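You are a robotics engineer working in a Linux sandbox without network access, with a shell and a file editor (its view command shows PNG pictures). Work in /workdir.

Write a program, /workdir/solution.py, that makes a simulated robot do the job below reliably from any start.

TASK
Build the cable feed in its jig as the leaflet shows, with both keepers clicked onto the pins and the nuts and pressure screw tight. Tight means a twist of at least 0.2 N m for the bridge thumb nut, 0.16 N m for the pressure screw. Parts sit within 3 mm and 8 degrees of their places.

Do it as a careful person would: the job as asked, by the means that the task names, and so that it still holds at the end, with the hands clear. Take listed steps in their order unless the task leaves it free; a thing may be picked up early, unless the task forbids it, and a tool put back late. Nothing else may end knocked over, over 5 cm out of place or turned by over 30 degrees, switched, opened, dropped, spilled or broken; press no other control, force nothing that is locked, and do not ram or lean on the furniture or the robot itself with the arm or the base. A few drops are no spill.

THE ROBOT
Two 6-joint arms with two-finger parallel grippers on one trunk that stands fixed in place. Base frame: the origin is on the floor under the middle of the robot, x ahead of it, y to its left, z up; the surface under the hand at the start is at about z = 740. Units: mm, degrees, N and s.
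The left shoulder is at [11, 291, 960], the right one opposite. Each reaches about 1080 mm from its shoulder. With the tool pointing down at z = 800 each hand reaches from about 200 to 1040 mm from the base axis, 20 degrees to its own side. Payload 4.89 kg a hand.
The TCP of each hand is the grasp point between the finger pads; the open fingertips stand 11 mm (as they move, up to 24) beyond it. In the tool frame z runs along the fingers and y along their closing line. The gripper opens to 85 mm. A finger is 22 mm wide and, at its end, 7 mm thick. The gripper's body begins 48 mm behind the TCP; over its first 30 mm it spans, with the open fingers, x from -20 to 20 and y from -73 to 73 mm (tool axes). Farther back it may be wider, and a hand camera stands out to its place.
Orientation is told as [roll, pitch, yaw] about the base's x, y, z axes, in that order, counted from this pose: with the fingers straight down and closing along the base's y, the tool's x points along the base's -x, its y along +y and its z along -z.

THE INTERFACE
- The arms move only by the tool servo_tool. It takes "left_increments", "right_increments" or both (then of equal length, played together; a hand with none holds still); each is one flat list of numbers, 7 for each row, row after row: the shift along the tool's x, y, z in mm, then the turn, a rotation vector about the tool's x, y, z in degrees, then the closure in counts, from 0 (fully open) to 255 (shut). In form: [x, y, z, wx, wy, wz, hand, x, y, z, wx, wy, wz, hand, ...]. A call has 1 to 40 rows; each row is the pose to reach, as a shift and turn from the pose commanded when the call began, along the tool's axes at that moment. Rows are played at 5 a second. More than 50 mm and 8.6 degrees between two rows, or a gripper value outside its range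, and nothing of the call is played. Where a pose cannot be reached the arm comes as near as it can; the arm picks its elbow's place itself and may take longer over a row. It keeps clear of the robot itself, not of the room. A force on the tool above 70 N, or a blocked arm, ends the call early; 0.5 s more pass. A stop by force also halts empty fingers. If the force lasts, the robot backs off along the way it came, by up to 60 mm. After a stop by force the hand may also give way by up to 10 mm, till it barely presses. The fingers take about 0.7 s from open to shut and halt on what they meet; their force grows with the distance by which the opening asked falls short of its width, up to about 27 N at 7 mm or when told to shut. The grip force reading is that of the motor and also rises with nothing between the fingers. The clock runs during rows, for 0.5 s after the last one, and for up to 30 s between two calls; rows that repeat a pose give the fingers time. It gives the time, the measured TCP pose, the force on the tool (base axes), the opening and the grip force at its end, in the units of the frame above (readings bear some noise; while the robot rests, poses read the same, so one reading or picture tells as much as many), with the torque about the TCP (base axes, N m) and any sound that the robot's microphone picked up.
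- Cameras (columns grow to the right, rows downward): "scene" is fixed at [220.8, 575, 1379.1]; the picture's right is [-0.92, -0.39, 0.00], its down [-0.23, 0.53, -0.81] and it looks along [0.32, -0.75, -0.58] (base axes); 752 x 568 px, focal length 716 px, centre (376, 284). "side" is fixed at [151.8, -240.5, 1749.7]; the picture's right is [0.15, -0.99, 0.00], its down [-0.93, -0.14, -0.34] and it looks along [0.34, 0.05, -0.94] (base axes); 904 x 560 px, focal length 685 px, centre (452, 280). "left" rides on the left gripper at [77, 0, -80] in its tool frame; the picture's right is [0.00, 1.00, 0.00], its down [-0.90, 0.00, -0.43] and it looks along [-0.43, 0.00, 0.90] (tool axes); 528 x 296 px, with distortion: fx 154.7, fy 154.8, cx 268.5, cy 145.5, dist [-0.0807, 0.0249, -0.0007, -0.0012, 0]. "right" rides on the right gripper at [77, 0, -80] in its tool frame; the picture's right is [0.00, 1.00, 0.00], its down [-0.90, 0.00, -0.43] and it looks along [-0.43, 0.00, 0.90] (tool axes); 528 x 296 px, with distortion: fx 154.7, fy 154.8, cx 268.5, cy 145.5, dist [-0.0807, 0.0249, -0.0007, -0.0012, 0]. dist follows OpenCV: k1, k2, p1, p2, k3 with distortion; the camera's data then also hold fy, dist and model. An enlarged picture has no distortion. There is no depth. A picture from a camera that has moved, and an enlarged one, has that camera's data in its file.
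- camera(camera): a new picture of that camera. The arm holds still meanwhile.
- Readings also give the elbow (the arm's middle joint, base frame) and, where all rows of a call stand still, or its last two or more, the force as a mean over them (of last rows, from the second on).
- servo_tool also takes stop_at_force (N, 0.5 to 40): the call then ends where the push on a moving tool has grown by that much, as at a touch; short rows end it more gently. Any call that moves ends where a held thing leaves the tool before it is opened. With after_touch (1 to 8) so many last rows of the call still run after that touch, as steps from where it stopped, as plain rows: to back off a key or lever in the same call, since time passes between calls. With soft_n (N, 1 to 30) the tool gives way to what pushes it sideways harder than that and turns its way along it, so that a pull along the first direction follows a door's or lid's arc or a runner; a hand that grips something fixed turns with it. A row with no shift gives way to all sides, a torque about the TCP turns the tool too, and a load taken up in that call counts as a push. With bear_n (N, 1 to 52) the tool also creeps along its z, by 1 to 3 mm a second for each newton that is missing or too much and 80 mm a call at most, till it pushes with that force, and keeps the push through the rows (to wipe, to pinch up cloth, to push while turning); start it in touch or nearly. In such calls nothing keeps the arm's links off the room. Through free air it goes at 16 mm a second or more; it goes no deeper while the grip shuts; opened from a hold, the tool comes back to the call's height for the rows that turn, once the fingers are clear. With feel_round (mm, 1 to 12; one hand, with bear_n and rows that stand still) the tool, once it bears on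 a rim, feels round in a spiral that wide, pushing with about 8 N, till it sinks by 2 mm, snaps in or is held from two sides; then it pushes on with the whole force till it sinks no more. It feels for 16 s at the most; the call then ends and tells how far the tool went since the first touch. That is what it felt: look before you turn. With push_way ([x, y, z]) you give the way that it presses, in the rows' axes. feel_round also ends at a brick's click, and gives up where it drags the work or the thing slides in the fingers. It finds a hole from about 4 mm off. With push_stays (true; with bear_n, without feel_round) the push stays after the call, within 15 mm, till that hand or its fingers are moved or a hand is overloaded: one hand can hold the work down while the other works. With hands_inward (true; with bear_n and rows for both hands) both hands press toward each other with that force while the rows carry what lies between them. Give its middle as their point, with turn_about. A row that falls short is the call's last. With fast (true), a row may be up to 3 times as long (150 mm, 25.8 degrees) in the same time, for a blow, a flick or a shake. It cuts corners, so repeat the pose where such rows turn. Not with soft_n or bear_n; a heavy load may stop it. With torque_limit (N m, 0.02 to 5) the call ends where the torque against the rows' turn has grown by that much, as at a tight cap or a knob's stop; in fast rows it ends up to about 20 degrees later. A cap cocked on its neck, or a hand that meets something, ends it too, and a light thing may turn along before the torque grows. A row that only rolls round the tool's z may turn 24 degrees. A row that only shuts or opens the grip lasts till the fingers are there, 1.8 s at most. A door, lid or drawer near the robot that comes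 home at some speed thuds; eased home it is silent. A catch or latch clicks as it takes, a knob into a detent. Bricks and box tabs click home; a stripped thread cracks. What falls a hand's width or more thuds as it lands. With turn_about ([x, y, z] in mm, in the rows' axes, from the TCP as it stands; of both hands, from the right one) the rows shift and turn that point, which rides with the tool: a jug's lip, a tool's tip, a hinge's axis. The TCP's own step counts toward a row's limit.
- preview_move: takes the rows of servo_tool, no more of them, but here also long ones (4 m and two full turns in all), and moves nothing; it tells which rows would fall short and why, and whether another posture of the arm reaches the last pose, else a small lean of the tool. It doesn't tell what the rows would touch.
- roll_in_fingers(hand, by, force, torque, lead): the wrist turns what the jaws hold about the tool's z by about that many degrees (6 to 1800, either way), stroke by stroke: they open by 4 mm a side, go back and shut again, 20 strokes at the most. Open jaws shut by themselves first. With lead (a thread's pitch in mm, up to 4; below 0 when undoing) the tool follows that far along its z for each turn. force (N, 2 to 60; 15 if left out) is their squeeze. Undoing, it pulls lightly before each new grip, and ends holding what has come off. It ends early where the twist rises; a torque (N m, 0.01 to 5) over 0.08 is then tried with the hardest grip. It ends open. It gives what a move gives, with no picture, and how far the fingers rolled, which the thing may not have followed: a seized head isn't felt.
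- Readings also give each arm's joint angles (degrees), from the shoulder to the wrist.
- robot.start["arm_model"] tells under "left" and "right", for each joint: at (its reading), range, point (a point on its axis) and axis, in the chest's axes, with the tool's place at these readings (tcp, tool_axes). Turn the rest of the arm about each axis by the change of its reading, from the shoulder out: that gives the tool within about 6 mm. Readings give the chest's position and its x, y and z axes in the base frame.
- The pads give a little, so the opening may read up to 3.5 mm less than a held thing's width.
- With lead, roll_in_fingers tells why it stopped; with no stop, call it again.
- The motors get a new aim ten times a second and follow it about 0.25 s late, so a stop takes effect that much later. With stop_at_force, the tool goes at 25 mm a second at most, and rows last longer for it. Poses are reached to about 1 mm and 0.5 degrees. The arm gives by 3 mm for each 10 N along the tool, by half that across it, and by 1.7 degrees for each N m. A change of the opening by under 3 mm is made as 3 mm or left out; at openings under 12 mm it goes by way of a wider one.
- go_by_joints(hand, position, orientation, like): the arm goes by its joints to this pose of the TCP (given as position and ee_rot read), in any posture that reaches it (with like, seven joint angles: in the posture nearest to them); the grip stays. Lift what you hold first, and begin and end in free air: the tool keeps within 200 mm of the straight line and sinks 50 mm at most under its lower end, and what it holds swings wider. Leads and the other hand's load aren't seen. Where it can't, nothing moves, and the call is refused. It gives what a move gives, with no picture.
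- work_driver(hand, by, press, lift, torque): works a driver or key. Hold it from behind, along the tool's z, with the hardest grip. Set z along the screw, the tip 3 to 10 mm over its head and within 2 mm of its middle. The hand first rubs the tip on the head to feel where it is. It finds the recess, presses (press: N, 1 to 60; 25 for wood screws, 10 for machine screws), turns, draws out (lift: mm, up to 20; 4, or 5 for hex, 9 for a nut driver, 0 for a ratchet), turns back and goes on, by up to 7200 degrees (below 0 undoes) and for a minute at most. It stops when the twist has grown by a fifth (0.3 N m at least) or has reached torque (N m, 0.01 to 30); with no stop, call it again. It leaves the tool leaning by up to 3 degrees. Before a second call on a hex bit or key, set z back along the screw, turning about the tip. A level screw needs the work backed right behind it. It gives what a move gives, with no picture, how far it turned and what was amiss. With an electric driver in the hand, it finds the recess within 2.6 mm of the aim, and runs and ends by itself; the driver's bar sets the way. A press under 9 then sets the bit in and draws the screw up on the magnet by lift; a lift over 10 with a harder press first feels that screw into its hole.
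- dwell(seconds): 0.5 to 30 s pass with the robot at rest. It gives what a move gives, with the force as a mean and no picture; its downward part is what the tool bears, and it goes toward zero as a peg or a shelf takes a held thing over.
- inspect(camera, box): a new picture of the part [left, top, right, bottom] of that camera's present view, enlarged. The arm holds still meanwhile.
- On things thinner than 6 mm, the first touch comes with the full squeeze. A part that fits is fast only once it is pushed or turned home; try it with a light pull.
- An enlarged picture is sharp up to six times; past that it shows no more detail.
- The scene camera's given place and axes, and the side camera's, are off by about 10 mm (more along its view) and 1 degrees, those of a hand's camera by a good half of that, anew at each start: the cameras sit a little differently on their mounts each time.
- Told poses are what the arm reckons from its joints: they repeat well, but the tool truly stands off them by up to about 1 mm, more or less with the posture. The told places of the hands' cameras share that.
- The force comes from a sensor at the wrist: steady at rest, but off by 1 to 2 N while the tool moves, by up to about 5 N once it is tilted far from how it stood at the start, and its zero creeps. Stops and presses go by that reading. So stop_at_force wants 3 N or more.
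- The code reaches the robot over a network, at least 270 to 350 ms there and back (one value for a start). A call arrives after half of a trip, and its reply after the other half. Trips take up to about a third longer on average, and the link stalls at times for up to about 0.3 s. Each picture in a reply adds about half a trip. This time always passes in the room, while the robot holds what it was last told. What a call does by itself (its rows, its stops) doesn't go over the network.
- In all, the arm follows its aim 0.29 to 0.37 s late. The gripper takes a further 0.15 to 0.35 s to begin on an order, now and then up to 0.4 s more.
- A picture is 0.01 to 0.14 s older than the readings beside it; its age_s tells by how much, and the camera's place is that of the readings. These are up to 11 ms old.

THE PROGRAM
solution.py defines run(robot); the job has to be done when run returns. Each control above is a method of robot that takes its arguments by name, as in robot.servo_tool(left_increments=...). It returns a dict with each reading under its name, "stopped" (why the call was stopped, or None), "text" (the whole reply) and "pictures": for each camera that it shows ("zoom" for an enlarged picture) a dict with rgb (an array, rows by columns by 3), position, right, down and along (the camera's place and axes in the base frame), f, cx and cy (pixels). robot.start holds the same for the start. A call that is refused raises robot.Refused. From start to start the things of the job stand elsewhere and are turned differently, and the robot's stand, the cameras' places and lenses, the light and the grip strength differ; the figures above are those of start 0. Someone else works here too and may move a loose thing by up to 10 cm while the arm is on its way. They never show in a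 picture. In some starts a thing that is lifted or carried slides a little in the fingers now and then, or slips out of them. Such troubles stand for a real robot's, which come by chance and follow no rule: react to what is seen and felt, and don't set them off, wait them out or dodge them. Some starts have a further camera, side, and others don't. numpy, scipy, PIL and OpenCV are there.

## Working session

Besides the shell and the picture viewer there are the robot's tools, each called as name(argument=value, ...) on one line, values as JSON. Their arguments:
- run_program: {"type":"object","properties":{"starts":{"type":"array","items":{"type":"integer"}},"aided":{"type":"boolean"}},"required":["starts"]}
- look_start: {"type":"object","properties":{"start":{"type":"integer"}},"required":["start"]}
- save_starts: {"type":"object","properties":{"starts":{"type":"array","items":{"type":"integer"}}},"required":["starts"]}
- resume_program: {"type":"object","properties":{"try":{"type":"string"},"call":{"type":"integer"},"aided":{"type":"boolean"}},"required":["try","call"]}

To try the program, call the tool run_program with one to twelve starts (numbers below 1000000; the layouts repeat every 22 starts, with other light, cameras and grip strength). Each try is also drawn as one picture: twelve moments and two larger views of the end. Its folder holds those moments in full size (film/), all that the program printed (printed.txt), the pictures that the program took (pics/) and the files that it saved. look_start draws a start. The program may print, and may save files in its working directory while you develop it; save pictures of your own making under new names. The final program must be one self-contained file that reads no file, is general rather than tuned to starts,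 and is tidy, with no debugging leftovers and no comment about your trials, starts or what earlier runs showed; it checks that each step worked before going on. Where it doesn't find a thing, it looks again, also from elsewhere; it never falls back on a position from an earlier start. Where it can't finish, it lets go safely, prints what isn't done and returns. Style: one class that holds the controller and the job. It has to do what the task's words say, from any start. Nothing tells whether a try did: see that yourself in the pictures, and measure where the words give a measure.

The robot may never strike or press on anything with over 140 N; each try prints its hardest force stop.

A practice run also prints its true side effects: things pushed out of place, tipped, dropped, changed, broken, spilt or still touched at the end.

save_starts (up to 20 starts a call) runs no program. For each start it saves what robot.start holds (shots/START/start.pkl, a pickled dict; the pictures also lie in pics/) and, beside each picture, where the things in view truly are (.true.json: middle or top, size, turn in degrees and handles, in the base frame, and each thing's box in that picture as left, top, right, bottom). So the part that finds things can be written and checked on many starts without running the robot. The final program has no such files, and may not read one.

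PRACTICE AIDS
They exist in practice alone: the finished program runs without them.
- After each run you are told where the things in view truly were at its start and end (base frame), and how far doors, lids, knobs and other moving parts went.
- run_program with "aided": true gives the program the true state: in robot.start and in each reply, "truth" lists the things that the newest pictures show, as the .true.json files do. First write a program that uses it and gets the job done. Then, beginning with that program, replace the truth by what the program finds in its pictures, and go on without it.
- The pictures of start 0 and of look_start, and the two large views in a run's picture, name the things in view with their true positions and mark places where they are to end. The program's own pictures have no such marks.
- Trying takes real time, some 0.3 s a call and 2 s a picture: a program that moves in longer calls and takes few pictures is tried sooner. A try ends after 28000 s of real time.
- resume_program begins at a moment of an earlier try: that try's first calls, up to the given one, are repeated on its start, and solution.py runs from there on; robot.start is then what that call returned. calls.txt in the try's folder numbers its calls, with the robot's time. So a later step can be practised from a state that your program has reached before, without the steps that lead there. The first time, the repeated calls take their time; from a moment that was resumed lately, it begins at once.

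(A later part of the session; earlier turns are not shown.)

```bash
cd /workdir && cat src/b_models.py && cat src/e_plan.py
```

```text
# ---------------------------------------------------------------- the bench, in the jig's frame
# The origin lies on the board under the jig's middle; x points away from the robot, y to its left.

SIDES = (-1, 1)
BOARD_HEIGHT = 757.0
TABLE_Z = -17.0
POST_Y, POST_TOP = 57.0, 130.0
PIN_Y, PIN_Z = 21.0, 31.5
WALL_X, WALL_TOP = 25.0, 44.0
BOARD = (-150.0, 120.0, -330.0, 330.0)


def jig_shape():
    """The jig's frame with the feed's base in it."""
    items = bulk(-43.4, 43.4, -79.4, 79.4, 0, 7) + oblong(-43.4, 43.4, -79.4, 79.4, 7)
    items += bulk(-33.5, 33.5, -69.5, 69.5, 0, 9) + oblong(-33.5, 33.5, -69.5, 69.5, 9)
    items += loop((-25, -25, 12), (-25, 25, 12), (-25, 25, 21), (-25, -25, 21)) + bulk(-11, 11, -2.5, 2.5, 0, 30)
    wall_top = [(11, 46), (25, 46), (25, 9), (21.4, 9), (21.4, 14.4), (14.6, 14.4), (14.6, 9), (11, 9)]
    for a, b in itertools.product(SIDES, SIDES):
        items += ring(2.9, (a * 38.9, b * 74.9, 7.3)) + bulk(a * 11, a * 25, b * 9, b * 46, 0, WALL_TOP)
        items += loop(*[(a * x, b * y, WALL_TOP) for x, y in wall_top])
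        items += line((a * 25, b * 46, 9), (a * 25, b * 46, WALL_TOP))
        for x in (a * 11, a * 25):
            items += ring(4.4, (x, b * PIN_Y, PIN_Z), 0) + line((x, b * 9, 37), (x, b * 9, WALL_TOP))
        inner, outer = b * PIN_Y + a * 10.5, b * PIN_Y + a * 13.4
        items += bulk(25, 30.5, inner, outer, 0, 35) + oblong(25, 30.5, inner, outer, 35)
        items += line((30.5, inner, 20.3), (30.5, inner, 35)) + line((30.5, outer, 9), (30.5, outer, 35))
    for a in SIDES:
        items += bulk(a * 11, a * 25, -46, 46, 0, 37) + bulk(-11, 11, a * 39.5, a * 46, 0, 30)
        for x in (11, 14.6, 21.4, 25):
            items += line((a * x, -9, 37), (a * x, 9, 37))
        for y in (2.5, 39.5, 46):
            items += line((-10, a * y, 30), (10, a * y, 30))
        post = (0, a * POST_Y, 0)
        items += rod(5, 9, 105, post) + rod(4, 105, 129, post, rims=(False, False)) + ring(3, post + POST_TOP * Z)
        y = a * PIN_Y
        items += bulk(25, 30.5, y - 10.5, y + 10.5, 0, 20.3) + line((30.5, y - 10.5, 20.3), (30.5, y + 10.5, 20.3))
    return shape(items)


def holders_shape():
    """The pegs, cradles and sockets that are fixed on the board."""
    items = rod(11.5, 0, 20, (2, -300, 0))
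    for a in SIDES:
        for y in (-130, -185, -240):
            items += rod(4.5, 0, 11, (a * 28.5 - 3.5, y, 0))
        for y in (124, 191, 269):
            items += bulk(-107, -83, y + a * 13.5, y + a * 18.5, 0, 6)
        for x, y in itertools.product((-4, 31), (125, 175)):
            items += bulk(x - 3, x + 3, y + a * 4.5, y + a * 9, 0, 14)
    for y in (235, 293):
        items += bulk(-17, -3, y - 14.5, y + 14.5, 0, 8.5) + bulk(52.5, 67.5, y - 18.5, y + 18.5, 0, 8.5)
    return shape(items)


JIG = jig_shape()
HOLDERS = holders_shape()
FIXTURES = [(JIG, np.eye(4)), (HOLDERS, np.eye(4))]
PIN_LANE = [(shape(bulk(-130, -WALL_X, -52, 52, 22, 200)), np.eye(4))]
FLOORS = [(shape(bulk(*BOARD, -60, -2) + bulk(-900, 900, -900, 900, -90, TABLE_Z - 2)), np.eye(4))]


# ---------------------------------------------------------------- the gripper, in the tool's frame

DOWN = np.diag([-1.0, 1.0, -1.0])


def finger_reach(width):
    """How far the fingertips stand beyond the TCP at this opening."""
    return np.sqrt(57.15 ** 2 - (width / 2 - 5.5) ** 2) - 32.95


@functools.lru_cache(maxsize=None)
def gripper(width):
    """The hand at an opening: its whole body with points on its surface, its jaws, and all of it but the camera."""
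    tip, half = finger_reach(width), width / 2
    fingers, links = [], []
    for a in SIDES:
        fingers += bulk(-11, 11, a * half, a * (half + 6.5), tip - 37.5, tip)
        fingers += bulk(-7.5, 7.5, a * half, a * (half + 13.5), tip - 37.5, tip - 6)
        links += bulk(-19.5, 19.5, a * (half + 1), a * (half + 30), -48, tip - 37.5)
        links += bulk(-15, 15, a * (half + 20), a * min(half + 50, 73), -48, tip - 46)
    rest = bulk(-20, 20, -73, 73, -80, -48) + bulk(-30, 30, -45, 45, -104, -66) + rod(45, -200, -104)
    rest += bulk(-56, -29, -18, 18, -122, -85)
    camera = bulk(63, 100, -22, 22, -118, -85)
    body = shape(fingers + links + rest + camera)
    body.skin = np.vstack([skin(shape(fingers), 3.5), skin(shape(links + rest + camera), 9)])
    body.jaws, body.screen = shape(fingers + links), shape(fingers + links + rest)
    return body


# ---------------------------------------------------------------- the parts, each turned as it is when fitted

def roller_items(stubs):
    items = rod(17.45 if stubs else 17.9, -9.9, 9.9, axis=0)
    for a in SIDES:
        items += ring(12.9, a * 9.9 * X, 0) + ring(8.3, a * 9.9 * X, 0)
        items += rod(4, a * 9.9, a * 20, axis=0) if stubs else ring(4.1, a * 9.9 * X, 0)
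    return items


def pin_items():
    return (rod(7.8, -38, -24, axis=0) + rod(3.7, -24, 25.8, axis=0, rims=(False, True))
            + rod(2.7, 25.8, 32.2, axis=0, rims=(False, False)) + rod(3.2, 32.2, 36.5, axis=0) + ring(2.5, 38 * X, 0))


def keeper_items():
    items = bulk(-2.4, 2.4, -9.9, 9.9, -7.6, 19.5) + oblong(-2.4, 2.4, -9.9, 9.9, 19.5)
    for b in SIDES:
        items += bulk(-2.4, 2.4, b * 3.1, b * 9.9, -19, -7.6) + line((-2.4, b * 9.9, -19), (2.4, b * 9.9, -19))
        for a in SIDES:
            items += line(*[(a * 2.4, b * y, z) for y, z in ((9.9, 19.5), (9.9, -19), (3.1, -19), (3.1, -7.6), (0, -7.6))])
    return items


def guide_items():
    return block(-2.85, 2.85, -13.8, 13.8, -16.7, 16.7) + ring(8.6, 2.85 * X, 0) + ring(8.6, -2.85 * X, 0)


def bushing_items():
    return rod(10.9, 3, 12) + rod(6.7, -12, 3) + ring(5.2, 12 * Z) + ring(5.2, -12 * Z)


def nut_items():
    return rod(12.8, -5, 8) + rod(7, -8, -5) + ring(4.4, 8 * Z) + ring(4.4, -8 * Z)


def yoke_items():
    items = block(-23, 23, -70, 70, -8, 8)
    window = [(0, 19.7), (10.8, 19.7), (10.8, 4.5), (20.7, 4.5), (20.7, 0)]
    for a in SIDES:
        items += rod(3, 8, 15, 26 * a * Y) + ring(7.3, (0, a * POST_Y, 8)) + ring(7.3, (0, a * POST_Y, -8))
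        items += oblong(-10.8, 10.8, -19.7, 19.7, -8)[a + 1:a + 3]
        for b in SIDES:
            items += line(*[(a * x, b * y, 8) for x, y in window])
    return items


def hood_items():
    items = block(-16, 16, -33, 33, -10, 10) + oblong(-11.5, 11.5, -19.5, 19.5, -10)
    return items + ring(3.5, (0, 26, -10)) + ring(3.5, (0, -26, -10))


def bridge_items():
    items = block(-13, 13, -70, 70, -5, 5) + rod(11, 5, 8.7) + ring(4, 8.7 * Z)
    return items + [ring(4.3, (0, a * POST_Y, b * 5))[0] for a in SIDES for b in SIDES]


def screw_items():
    t = np.radians(np.arange(0, 360, 5))
    radius = 19.7 - 2.8 * (1 - np.cos(6 * t))
    items = rod(14, -7, 7, rims=(False, False)) + rod(8.7, -13, -7) + rod(3.8, -31.7, -13)
    for z in (-7, 7):
        items += loop(*np.c_[radius * np.cos(t), radius * np.sin(t), np.full(len(t), z)])
    return items + [rod(3.5, -7, 7, turn(Z * 60 * k) @ (16 * X))[0] for k in range(6)]


def hold(width, closing, tips, approach, cost):
    """A grip on a part: the tool's pose in the part's frame when its fingertips meet at the given point."""
    frame = np.column_stack([np.cross(closing, approach), closing, approach])
    return Record(width=width, tool=pose(tips - finger_reach(width) * approach, frame), cost=cost)


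def fitting_holds(width, closing, *tips):
    """The grips that a part can be fitted with, the deep and central ones being the best."""
    return [hold(width, closing, np.array(at), -Z, 0.6 * (at[2] - tips[0][2]) + 0.15 * abs(at[1])) for at in tips]


def passing_holds(*sites):
    """Grips from all sides on sites, each a width, a closing line and a middle, by which a part can be handed over."""
    holds = []
    for (width, closing, middle), lean, aside, depth in itertools.product(sites, range(0, 360, 15), (0, -6, 6), (10, 6, 3.5, 1.8)):
        approach = turn(closing * lean) @ np.roll(closing, 1)
        tips = middle + depth * approach + aside * np.cross(closing, approach)
        holds += [hold(width, a * closing, tips, approach, 0.3 * (10 - depth) + 0.2 * abs(aside)) for a in SIDES]
    return holds


def part_kind(name, items, colours, rests, seats, holds, sites, hover, drop=0.0, catch=0.0, twist=0.0, way=-Z,
              axis=None, turns=(Z * 180,), homes=()):
    """A kind of part.

    Rests are its directions that may point up when it lies loose; homes are the places that the holders have for it.
    It goes into its seats along its way, from as far off as hover, and is let go as far off as drop.
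    A snap or a thread takes it as far off as catch; a thread is tightened to twist (N m).
    Turns, and any turn about its axis, leave it the same.
    """
    body = shape(items, 1.0)
    body.skin = skin(body, 3)
    spins = [np.eye(3)] if axis is None else [turn(axis * 15 * k) for k in range(24)]
    twins = np.array([pose(R=turn(vector) @ R) for vector in (0 * Z, *turns) for R in spins])
    return Record(name=name, body=body, outline=shape(items, 2.5), colours=colours.split(), rests=rests, axis=axis,
                  twins=twins, radius=np.linalg.norm(body.skin, axis=1).max(), holds=fitting_holds(*holds), sites=sites,
                  seats=[pose(seat) for seat in seats], homes=[pose(home) for home in homes], hover=hover, drop=drop,
                  catch=catch, twist=twist, way=way)


def both(x, y, z):
    return [(x, y, z), (x, -y, z)]


ROLLER = part_kind("lower roller", roller_items(False), "grey black red", (Z, X), both(0, PIN_Y, 30.2),
                   (20, X, (0, 0, 7), (0, 0, 10)), [(36, Y, 0 * Z)], hover=39, drop=8, axis=X)
PIN = part_kind("axle pin", pin_items(), "grey black", ((-1, 0, 13), X), both(-0.5, PIN_Y, 31),
                (16, Y, (-36.5, 0, -6), (-36.5, 0, -3.5)), [(8, Y, 10 * X), (8, Y, -10 * X), (16, Y, -33 * X)], hover=70, catch=53, way=X, axis=X, turns=(),
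                homes=[(14, 125, 13), (14, 175, 13)])
KEEPER = part_kind("pin keeper", keeper_items(), "yellow", (Z, X, Y, -Z), both(28.2, PIN_Y, 41.7),
                   (20, Y, (0, 0, 6)), [(20, Y, -9 * Z), (5, X, -7 * Z), (20, Y, 12 * Z), (38.5, Z, 0 * Z)], hover=30, catch=4,
                   homes=[(-9.5, 235, 19.5), (-9.5, 293, 19.5)])
SLEEVE = part_kind("spring sleeve", rod(9.9, -27, 27) + ring(5.4, 27 * Z) + ring(5.4, -27 * Z), "blue", (Z, X),
                   both(0, POST_Y, 37), (20, X, (0, 0, 15), (0, 0, 20)), [(20, X, -13 * Z), (54, Z, 0 * Z)], hover=128, drop=10,
                   axis=Z, turns=(X * 180,))
GUIDE = part_kind("cable guide", guide_items(), "copper", (Z, X, Y), [(18, 0, 46.8), (-18, 0, 46.8)],
                  (5.7, X, (0, 0, 8)), [(27.6, Y, -10 * Z), (5.7, X, -10 * Z), (33.4, Z, 0 * Z)], hover=22, drop=7.5,
                  turns=(Z * 180, X * 180, Y * 180), homes=[(60, 235, 17), (60, 293, 17)])
YOKE = part_kind("roller yoke", yoke_items(), "grey black", (Z, -Z, X), [(0, 0, 72)],
                 (46, X, (0, 0, -4), (0, 0, 0)), [(46, X, 40 * Y), (16, Z, 44 * Y + 12 * X)], hover=74)
TOP_ROLLER = part_kind("top roller", roller_items(True), "grey black red", (Z, (14, 0, 10)), [(0, 0, 74.6)],
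                       (20, X, (0, 0, 7), (0, 0, 10)), [(35, Y, 0 * Z)], hover=31, axis=X)
BUSHING = part_kind("post bushing", bushing_items(), "copper", (Z, -Z, (15, 0, 4)), both(0, POST_Y, 77.8),
                    (22, X, (0, 0, 4.5), (0, 0, 7)), [(13.4, X, -8 * Z), (22, X, 7.5 * Z)], hover=73, catch=17, axis=Z, turns=())
HOOD = part_kind("roller hood", hood_items(), "red", (Z, -Z, X, Y), [(0, 0, 90.6)],
                 (32, X, (0, 0, -4), (0, 0, 2), *both(0, 15, -4), *both(0, 15, 2)), [(32, X, 26 * Y), (20, Z, 24 * Y + 6 * X), (66, Y, 0 * Z)], hover=23)
BRIDGE = part_kind("feed bridge", bridge_items(), "black", (Z, -Z, X), [(0, 0, 111.2)],
                   (26, X, (0, 0, -3.5), (0, 0, -1)), [(26, X, 40 * Y), (10, Z, 36 * Y + 4 * X)], hover=33, homes=[(85, -185, 11)])
NUT = part_kind("thumb nut", nut_items(), "yellow", (Z, -Z, X), both(0, POST_Y, 124.2),
                (26, X, (0, 0, -3), (0, 0, 1)), [(26, X, -5 * Z), (16, Z, 0 * Z)], hover=23, catch=7, twist=0.3, axis=Z, turns=())
SCREW = part_kind("pressure screw", screw_items(), "black", (Z, -Z, (25, 0, 13)), [(0, 0, 132.6)],
                  (35, Y, (0, 0, -6), (0, 0, -2)), [(8, X, -24 * Z), (35, Y, 0 * Z)], hover=27, catch=9.5, twist=0.25,
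                  turns=[Z * 60 * k for k in range(1, 6)])
LOOKALIKES = ((BRIDGE,), (YOKE,), (SCREW,), (HOOD,), (SLEEVE,), (ROLLER, TOP_ROLLER), (PIN,), (NUT, KEEPER), (BUSHING, GUIDE))
STEPS = [(kind, seat) for kind in (ROLLER, PIN, KEEPER, SLEEVE, GUIDE, YOKE, TOP_ROLLER, BUSHING, HOOD, BRIDGE, NUT, SCREW)
         for seat in kind.seats]
CARRIERS = {TOP_ROLLER.name: YOKE, HOOD.name: YOKE, SCREW.name: BRIDGE}
PITCH = 1.25


# ---------------------------------------------------------------- planning grips and ways

TRAVEL_Z = 160.0
STAND_OFF = 45.0


def upright(tips, yaw=0.0):
    """The pose of the open tool that points down with its fingertips at a point."""
    return pose(np.array(tips) + finger_reach(85) * Z, turn(Z * yaw) @ DOWN)


def backed(T, by):
    """A tool pose drawn back along the fingers."""
    return T @ pose(-by * Z)


def attitude(T):
    """A tool pose as position, lean and yaw, so that poses can be blended."""
    lean = swing(-Z, T[:3, 2])
    level = lean.T @ T[:3, :3] @ DOWN
    return np.r_[T[:3, 3], turn_of(lean), np.degrees(np.arctan2(level[1, 0], level[0, 0]))]


def between(A, B, stride, twist=8.0):
    """Poses from A to B, at most a stride and a twist apart."""
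    a, b = attitude(A), attitude(B)
    n = int(max(np.linalg.norm(b[:3] - a[:3]) / stride, (np.linalg.norm(b[3:6] - a[3:6]) + abs(b[6] - a[6])) / twist)) + 1
    return [pose(x[:3], turn(x[3:6]) @ turn(Z * x[6]) @ DOWN) for x in np.linspace(a, b, n + 1)[1:]]


def leans_and_yaws(poses):
    """How far each of many tool poses leans, and how far it is turned about the vertical."""
    level = poses[:, :3, :3] @ DOWN
    yaws = np.arctan2(level[:, 1, 0] - level[:, 0, 1], level[:, 0, 0] + level[:, 1, 1])
    return np.degrees(np.arccos(np.clip(level[:, 2, 2], -1, 1))), np.degrees(yaws)


def spun_like(kind, T, like):
    """A part's pose, turned about the part's own axis of symmetry to be as near as it can to another."""
    if kind.axis is None:
        return T
    return pose(T[:3, 3], swing(like[:3, :3] @ kind.axis, T[:3, :3] @ kind.axis) @ like[:3, :3])


def heights_of(taken):
    """How high the large things beside the board may rise over each cell of the grid."""
    depth = CELL * cv2.distanceTransform(on_table(taken).astype(np.uint8), cv2.DIST_L2, 5)
    return TABLE_Z + np.where(depth > 0, np.minimum(1.8 * depth + 5, 280), -20).astype(np.float32)


def height_at(heights, points):
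    cells = np.round((points[:, :2] - (GRID_X[0], GRID_Y[0])) / CELL).astype(int)
    return heights[tuple(np.clip(cells, 0, np.array(heights.shape) - 1).T)]


def room_for(T, width, obstacles, heights):
    """The least distance of the hand, at a pose and an opening, from the things round it."""
    points = carry(T, gripper(round(width)).skin)
    return min(clearance(points, obstacles, 6.0), 0.5 * (points[:, 2] - height_at(heights, points)).min() + 1)


def receptions(kind, grip, width):
    """The ways in which a second hand can take a part that the first holds with this grip, the easiest first.

    Yields its hold and its pose in the first hand's frame.
    """
    options = [(hold, grip @ twin @ hold.tool) for hold in kind.holds for twin in kind.twins]
    options = [(hold, T) for hold, T in options if angle(T[:3, 2], Z) > 70]
    shut, open_ = ([(gripper(round(width + play)), np.eye(4))] for play in (0, 9))
    for hold, T in sorted(options, key=lambda option: option[0].cost + angle(option[1][:3, 2], Z) / 15)[:60]:
        coming, holding = gripper(round(hold.width + 10)).skin, gripper(round(hold.width)).skin
        if (all(clearance(carry(backed(T, by), coming), shut, 4) > 2 for by in (0, 12, 30))
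                and all(clearance(carry(pose(Z * by) @ T, holding), open_, 4) > 2 for by in (0, 12, 30))):
            yield hold, T


def plan_grasps(part, purpose, obstacles, heights):
    """The best ways of taking a part in order to "fit", "pass" or "shift" it, each a hold, a tool pose and an opening."""
    kind = part.kind
    if not hasattr(kind, "catches"):
        kind.catches = passing_holds(*kind.sites)
    holds = kind.holds if purpose == "fit" else kind.catches
    tools = (part.pose @ kind.twins[:, None] @ np.array([hold.tool for hold in holds])).reshape(-1, 4, 4)
    leans, yaws = leans_and_yaws(tools)
    costs = np.tile([hold.cost for hold in holds], len(kind.twins)) + leans / 8 + np.abs(yaws) / 60
    costs += 12 * np.abs(tools[:, 2, 1]) * (purpose != "fit")
    costs[(leans > 52) | (np.abs(yaws) > 112) | (tools[:, 2, 3] < carry(part.pose, kind.body.skin)[:, 2].min() + 12)] = np.inf
    plans, tried = [], set()
    for i in np.argsort(costs):
        hold, T = holds[i % len(holds)], tools[i]
        if not np.isfinite(costs[i]) or len(tried) > 1500 or sum(plan.cost < costs[i] for plan in plans) > 2:
            break
        mark = (T.round(1) + 0.0).tobytes()
        if mark in tried:
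            continue
        tried.add(mark)
        if not hasattr(hold, "free"):
            hold.free = clearance(carry(hold.tool, gripper(round(hold.width)).skin), [(kind.body, np.eye(4))]) > -0.7
        least = room_for(T, hold.width, obstacles, heights) if hold.free else 0
        if least < 1.5:
            continue
        cost = costs[i]
        if purpose == "pass":
            if not hasattr(hold, "onward"):
                hold.onward = next(receptions(kind, inverse(hold.tool), hold.width), None)
            if hold.onward is None:
                continue
            cost += hold.onward[0].cost / 2 + max(angle(hold.onward[1][:3, 2], Z) - 90, 0) / 5
        way = [backed(T, by) for by in (0, 10, 25)] + [shifted(backed(T, STAND_OFF), Z * by) for by in (0, 40, 100)]
        for play in (14, 8):
            room = min(least, *(room_for(step, hold.width + play, obstacles, heights) for step in way))
            if room > 1.5:
                plans.append(Record(hold=hold, tool=T, opening=hold.width + play,
                                    cost=cost + 2 * max(4 - room, 0) + (14 - play) / 4))
    return sorted(plans, key=lambda plan: plan.cost)


def free_spot(kind, obstacles, heights, side):
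    """A spot on the ground with room for a part and the hand, as near to the board's end on one side as may be."""
    def merit(spot):
        near = spot + np.array([[0, 0, 8], [0, 0, 40], [0, 0, 100]])
        rim = spot + (kind.radius + 25) * np.array([X, -X, Y, -Y])
        if (ground(rim[:, 0], rim[:, 1]) != spot[2]).any() or height_at(heights, rim).max() > TABLE_Z:
            return -np.inf
        return clearance(near, obstacles, kind.radius + 55) - np.linalg.norm(spot - (-70, side * 200, 0)) / 30

    spots = [np.array([x, y, ground(x, y)]) for x in range(-110, 190, 15) for y in range(-420, 421, 15) if abs(y) > 90]
    return max(spots, key=merit)


def meeting(relative, toward, point):
    """The giving hand's pose at which both hands lean alike from above, the giver pointing toward a level direction."""
    down, across = unit(Z + relative[:3, 2]), unit(Z - relative[:3, 2])
    own = np.column_stack([across, down, np.cross(across, down)])
    R = np.column_stack([toward, -Z, np.cross(toward, -Z)]) @ own.T
    return pose(point - 20 * R[:, 2], R)
```

```bash
cd /workdir && cat src/a_geom.py src/c_edges.py
```

```text
import functools
import itertools
from types import SimpleNamespace as Record

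import cv2
import numpy as np
from scipy.ndimage import binary_fill_holes
from scipy.optimize import least_squares, linear_sum_assignment
from scipy.spatial.transform import Rotation

X, Y, Z = np.eye(3)


# ---------------------------------------------------------------- rigid motions (mm, degrees)

def unit(v):
    v = np.asarray(v, float)
    return v / np.maximum(np.linalg.norm(v, axis=-1, keepdims=True), 1e-9)


def turn(vector):
    """Rotation matrix of a rotation vector."""
    return cv2.Rodrigues(np.radians(np.asarray(vector, float)))[0]


def turn_of(R):
    """Rotation vector of a rotation matrix."""
    return Rotation.from_matrix(R[:3, :3]).as_rotvec(degrees=True)


def pose(p=(0, 0, 0), R=None):
    T = np.eye(4)
    T[:3, 3] = p
    if R is not None:
        T[:3, :3] = R
    return T


def spin(vector):
    return pose(R=turn(vector))


def nudge(x):
    """Pose of six numbers: a shift and a rotation vector."""
    return pose(x[:3], turn(x[3:6]))


def inverse(T):
    return pose(-T[:3, :3].T @ T[:3, 3], T[:3, :3].T)


def carry(T, points):
    return np.asarray(points, float) @ T[:3, :3].T + T[:3, 3]


def shifted(T, by):
    return pose(T[:3, 3] + by, T[:3, :3])


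def angle(a, b):
    return float(np.degrees(np.arccos(np.clip(unit(a) @ unit(b), -1, 1))))


def swing(a, b):
    """The smallest rotation that takes direction a to direction b."""
    axis = np.cross(unit(a), unit(b))
    if np.linalg.norm(axis) < 1e-6:
        axis = np.cross(a, X if abs(unit(a)[0]) < 0.8 else Y)
    return turn(unit(axis) * angle(a, b))


def gap(A, B):
    """Distance and angle between two poses."""
    return np.linalg.norm(A[:3, 3] - B[:3, 3]), np.linalg.norm(turn_of(A[:3, :3].T @ B[:3, :3]))


# ---------------------------------------------------------------- shapes: solids and their edges

def line(*corners):
    return [("line", np.array(a, float), np.array(b, float)) for a, b in zip(corners, corners[1:])]


def loop(*corners):
    return line(*corners, corners[0])


def oblong(x0, x1, y0, y1, z):
    return loop((x0, y0, z), (x1, y0, z), (x1, y1, z), (x0, y1, z))


def ring(radius, centre, axis=2):
    return [("ring", radius, np.array(centre, float), axis)]


def bulk(x0, x1, y0, y1, z0, z1):
    """A solid box that shows no edges of its own."""
    return [("box", np.minimum((x0, y0, z0), (x1, y1, z1)), np.maximum((x0, y0, z0), (x1, y1, z1)))]


def block(x0, x1, y0, y1, z0, z1):
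    uprights = [line((x, y, z0), (x, y, z1))[0] for x in (x0, x1) for y in (y0, y1)]
    return bulk(x0, x1, y0, y1, z0, z1) + oblong(x0, x1, y0, y1, z0) + oblong(x0, x1, y0, y1, z1) + uprights


def rod(radius, start, end, at=(0, 0, 0), axis=2, rims=(True, True)):
    at, along = np.array(at, float), np.eye(3)[axis]
    items = [("rod", radius, at + along * (start + end) / 2, axis, abs(end - start) / 2)]
    for height, shown in zip((start, end), rims):
        if shown:
            items += ring(radius, at + along * height, axis)
    return items


def shape(items, step=1.5):
    """Collects items into solids and into points, with directions, along the edges."""
    points, ways = [np.zeros((0, 3))], [np.zeros((0, 3))]
    for kind, *data in items:
        if kind == "line":
            a, b = data
            n = max(1, int(np.linalg.norm(b - a) / step + 0.37))
            points.append(a + np.outer((np.arange(n) + 0.5) / n, b - a))
            ways.append(np.tile(unit(b - a), (n, 1)))
        elif kind == "ring":
            radius, centre, axis = data
            t = np.linspace(0, 2 * np.pi, max(16, int(2 * np.pi * radius / step)), endpoint=False)[:, None]
            u, v = np.eye(3)[(axis + 1) % 3], np.eye(3)[(axis + 2) % 3]
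            points.append(centre + radius * (np.cos(t) * u + np.sin(t) * v))
            ways.append(np.cos(t) * v - np.sin(t) * u)
    boxes = np.array([item[1:] for item in items if item[0] == "box"], float).reshape(-1, 2, 3)
    body = Record(points=np.vstack(points), ways=np.vstack(ways), step=step, low=boxes[:, 0], high=boxes[:, 1],
                  rods=[item[1:] for item in items if item[0] == "rod"])
    ends = [centre + side * np.where(np.eye(3)[axis], half, radius)
            for radius, centre, axis, half in body.rods for side in (-1, 1)]
    corners = np.vstack([body.low, body.high, *ends])
    body.bounds = np.array([corners.min(0), corners.max(0)])
    eye = np.array([-100.0, 60, 300])
    body.usual = 0.85 * open_to(body, contour(body, eye)[0], eye).sum()
    return body


def skin(body, step):
    """Points all over the surfaces of the body's solids."""
    def spread(a, b):
        return np.linspace(a, b, int((b - a) / step) + 2)

    points = []
    for low, high in zip(body.low, body.high):
        grid = np.stack(np.meshgrid(*map(spread, low, high)), -1).reshape(-1, 3)
        points.append(grid[((grid == low) | (grid == high)).any(1)])
    for radius, centre, axis, half in body.rods:
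        u, v, along = np.roll(np.eye(3), -axis - 1, 0)
        for r, height in itertools.product(spread(0, radius), spread(-half, half)):
            if r == radius or abs(height) == half:
                t = spread(0, 2 * np.pi * r)[1:, None] / max(r, 1e-9)
                points.append(centre + height * along + r * (np.cos(t) * u + np.sin(t) * v))
    return np.vstack(points)


def entry(body, origins, rays, margin):
    """How far along each ray (in its own lengths) the body, grown by the margin, is first met."""
    origins, rays = np.broadcast_arrays(origins, np.where(np.abs(rays) < 1e-9, 1e-9, rays))
    first = np.full(len(rays), np.inf)
    if len(body.low):
        a = (body.low - margin - origins[:, None]) / rays[:, None]
        b = (body.high + margin - origins[:, None]) / rays[:, None]
        near, far = np.minimum(a, b).max(2), np.maximum(a, b).min(2)
        first = np.where((near < far) & (far > 0), near, np.inf).min(1)
    for radius, centre, axis, half in body.rods:
        o, (i, j) = origins - centre, ((axis + 1) % 3, (axis + 2) % 3)
        a = rays[:, i] ** 2 + rays[:, j] ** 2
        b = o[:, i] * rays[:, i] + o[:, j] * rays[:, j]
        square = b * b - a * (o[:, i] ** 2 + o[:, j] ** 2 - (radius + margin) ** 2)
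        root = np.sqrt(np.maximum(square, 0))
        ends = (np.array([[-1], [1]]) * (half + margin) - o[:, axis]) / rays[:, axis]
        near, far = np.maximum((-b - root) / a, ends.min(0)), np.minimum((root - b) / a, ends.max(0))
        first = np.minimum(first, np.where((square > 0) & (near < far) & (far > 0), near, np.inf))
    return first


def distance(body, points):
    """Distance of each point from the body, below zero inside it."""
    result = np.full(len(points), np.inf)
    if len(body.low):
        d = np.maximum(body.low - points[:, None], points[:, None] - body.high)
        result = (np.linalg.norm(np.maximum(d, 0), axis=2) + np.minimum(d.max(2), 0)).min(1)
    for radius, centre, axis, half in body.rods:
        o = points - centre
        a, b = np.hypot(o[:, (axis + 1) % 3], o[:, (axis + 2) % 3]) - radius, np.abs(o[:, axis]) - half
        result = np.minimum(result, np.hypot(np.maximum(a, 0), np.maximum(b, 0)) + np.minimum(np.maximum(a, b), 0))
    return result


def clearance(points, obstacles, enough=12.0):
    """The least distance of the points from the obstacles, which are (shape, pose) pairs."""
    least = enough
    for body, place in obstacles:
        local = carry(inverse(place), points)
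        near = local[((local > body.bounds[0] - least) & (local < body.bounds[1] + least)).all(1)]
        if len(near):
            least = min(least, distance(body, near).min())
    return least


def contour(body, eye):
    """The body's edges and the sides of its rods as they lie for an eye in the body's frame."""
    points, ways = [body.points], [body.ways]
    for radius, centre, axis, half in body.rods:
        along = np.eye(3)[axis]
        across = (eye - centre) * (1 - along)
        away = np.linalg.norm(across)
        if away > 1.3 * radius:
            n = max(1, int(2 * half / body.step + 0.37))
            heights = np.outer(((np.arange(n) + 0.5) / n * 2 - 1) * half, along)
            u, share = across / away, radius / away
            v = np.cross(along, u) * np.sqrt(1 - share ** 2)
            points += [centre + heights + radius * (share * u + side * v) for side in (-1, 1)]
            ways.append(np.tile(along, (2 * n, 1)))
    return np.vstack(points), np.vstack(ways)


def open_to(body, points, eye, margin=-0.12):
    """Which points the body does not hide from the eye."""
    return entry(body, points, eye - points, margin) > 1


# ---------------------------------------------------------------- fitting shapes to pictures

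def project(view, points):
    """Pixels of points given in the camera's frame."""
    return view.centre + view.f * points[..., :2] / np.maximum(points[..., 2:], 1.0)


def sample(image, pixels):
    pixels = pixels.astype(np.float32)
    return cv2.remap(image, pixels[..., 0], pixels[..., 1], cv2.INTER_LINEAR, borderMode=cv2.BORDER_REPLICATE)


def seen_edges(view, body, T, screens=()):
    """The edge points that show when T takes the body to the camera's frame.

    Screens are (shape, pose in the camera's frame) of whatever may stand in the way.
    Gives the points in the body's frame, their pixels, the normals there and the edges' foreshortening.
    """
    eye = inverse(T)[:3, 3]
    points, ways = contour(body, eye)
    ahead = carry(T, points)
    pixels = project(view, ahead)
    keep = (ahead[:, 2] > 15) & (pixels > 3).all(1) & (pixels < view.size - 4).all(1)
    keep[keep] = open_to(body, points[keep], eye)
    for screen, place in screens:
        back = inverse(place)
        keep[keep] = open_to(screen, carry(back, ahead[keep]), back[:3, 3], -0.05)
    tangent = project(view, carry(T, points[keep] + 0.1 * ways[keep])) - pixels[keep]
    length = np.linalg.norm(tangent, axis=1) * ahead[keep, 2] / (0.1 * view.f)
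    return points[keep], pixels[keep], unit(tangent)[:, ::-1] * (1, -1), np.minimum(length, 1.0)


def contrast(view, pixels, normals, reach):
    """How strong an edge is at each whole pixel along each normal, from 0 to 1, and its raw slope."""
    steps = np.arange(-reach - 1, reach + 2)[None, :, None]
    along = (normals[:, ::-1] * (1, -1))[:, None]
    before, on, after = (sample(view.smooth, pixels[:, None] + steps * normals[:, None] + k * along)
                         for k in (-1.5, 0, 1.5))
    mean = (before + on + after) / 3
    slope = np.linalg.norm(mean[:, 2:] - mean[:, :-2], axis=2) / 2
    aslant = np.linalg.norm(after - before, axis=2)[:, 1:-1] / 3
    slope = np.maximum(slope - 0.7 * aslant, 0)
    return slope ** 2 / (slope ** 2 + EDGE_SLOPE ** 2), slope


def nearest_edges(view, pixels, normals, spread):
    """Offset along each normal to the likeliest edge, and how much that edge is worth."""
    reach = int(min(2.2 * spread + 2, 45))
    strength, slope = contrast(view, pixels, normals, reach)
    left, mid, right = slope[:, :-2], slope[:, 1:-1], slope[:, 2:]
    peak = (mid >= left) & (mid > right)
    offsets = np.arange(1 - reach, reach) + np.clip((right - left) / (2 * (2 * mid - left - right) + 1e-9), -0.5, 0.5)
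    worth = peak * strength[:, 1:-1] * np.exp(-0.5 * (offsets / spread) ** 2)
    best = np.arange(len(pixels)), (worth * (mid + 1e-6) ** 0.3).argmax(1)
    return offsets[best], worth[best]


def fit_edges(views, body, place, start, slack, spreads, screens=None):
    """Finds the numbers x for which place(x)[i] lays the body's edges on those in views[i].

    Slack holds the numbers' likely distances from zero; spreads (mm) are the widths of successive searches.
    Gives x, the share of the edges that was found, and the uncertainty of x.
    """
    x, slack = np.array(start, float), np.asarray(slack, float)
    found, normal = 0.0, np.diag(slack ** -2.0)
    for spread in spreads:
        poses = place(x)
        moved = [place(x + 1e-3 * step) for step in np.eye(len(x))]
        slopes, misses, worths, scales, shown = [], [], [], [], []
        for i, view in enumerate(views):
            points, pixels, normals, length = seen_edges(view, body, poses[i], screens[i] if screens else ())
            if len(points) < 5:
                continue
            grain = np.median(carry(poses[i], points)[:, 2]) / view.f
            width = max(spread / grain, 1.2)
            offsets, worth = nearest_edges(view, pixels, normals, width)
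            others = np.array([m[i] for m in moved])
            ahead = points @ others[:, :3, :3].transpose(0, 2, 1) + others[:, None, :3, 3]
            slopes.append(((project(view, ahead) - pixels) * normals).sum(2).T * 1e3 * grain)
            misses.append(offsets * grain)
            worths.append(worth * length)
            scales.append(np.full(len(points), 0.5 * width * grain))
            shown.append(length)
        if not slopes:
            return x, 0.0, slack
        J, miss, worth, scale = map(np.concatenate, (slopes, misses, worths, scales))
        step = np.zeros(len(x))
        for _ in range(5):
            weight = worth / (1 + ((miss - J @ step) / scale) ** 2) / (3 * scale) ** 2 * min(body.step, 3) / 3
            normal = J.T @ (weight[:, None] * J) + np.diag(slack ** -2.0)
            step = np.linalg.solve(normal, J.T @ (weight * miss) - x / slack ** 2)
        x = x + step
        found = worth.sum() / np.concatenate(shown).sum()
    return x, float(found), np.sqrt(np.diag(np.linalg.inv(normal)))


EDGE_SLOPE = 0.02
FINE = (1.2, 0.8, 0.5, 0.35)


def make_view(picture):
    """A picture with its told camera pose and the smoothed logarithm of its colours."""
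    u, _, vt = np.linalg.svd(np.stack([picture["right"], picture["down"], picture["along"]], 1))
    rgb = np.asarray(picture["rgb"])
    return Record(rgb=rgb, told=pose(picture["position"], u @ vt), f=float(picture["f"]),
                  centre=np.array([picture["cx"], picture["cy"]]) - 0.5, size=np.array(rgb.shape[1::-1]), smaller={},
                  smooth=np.log(cv2.GaussianBlur(rgb.astype(np.float32), (0, 0), 0.8) + 25))
```

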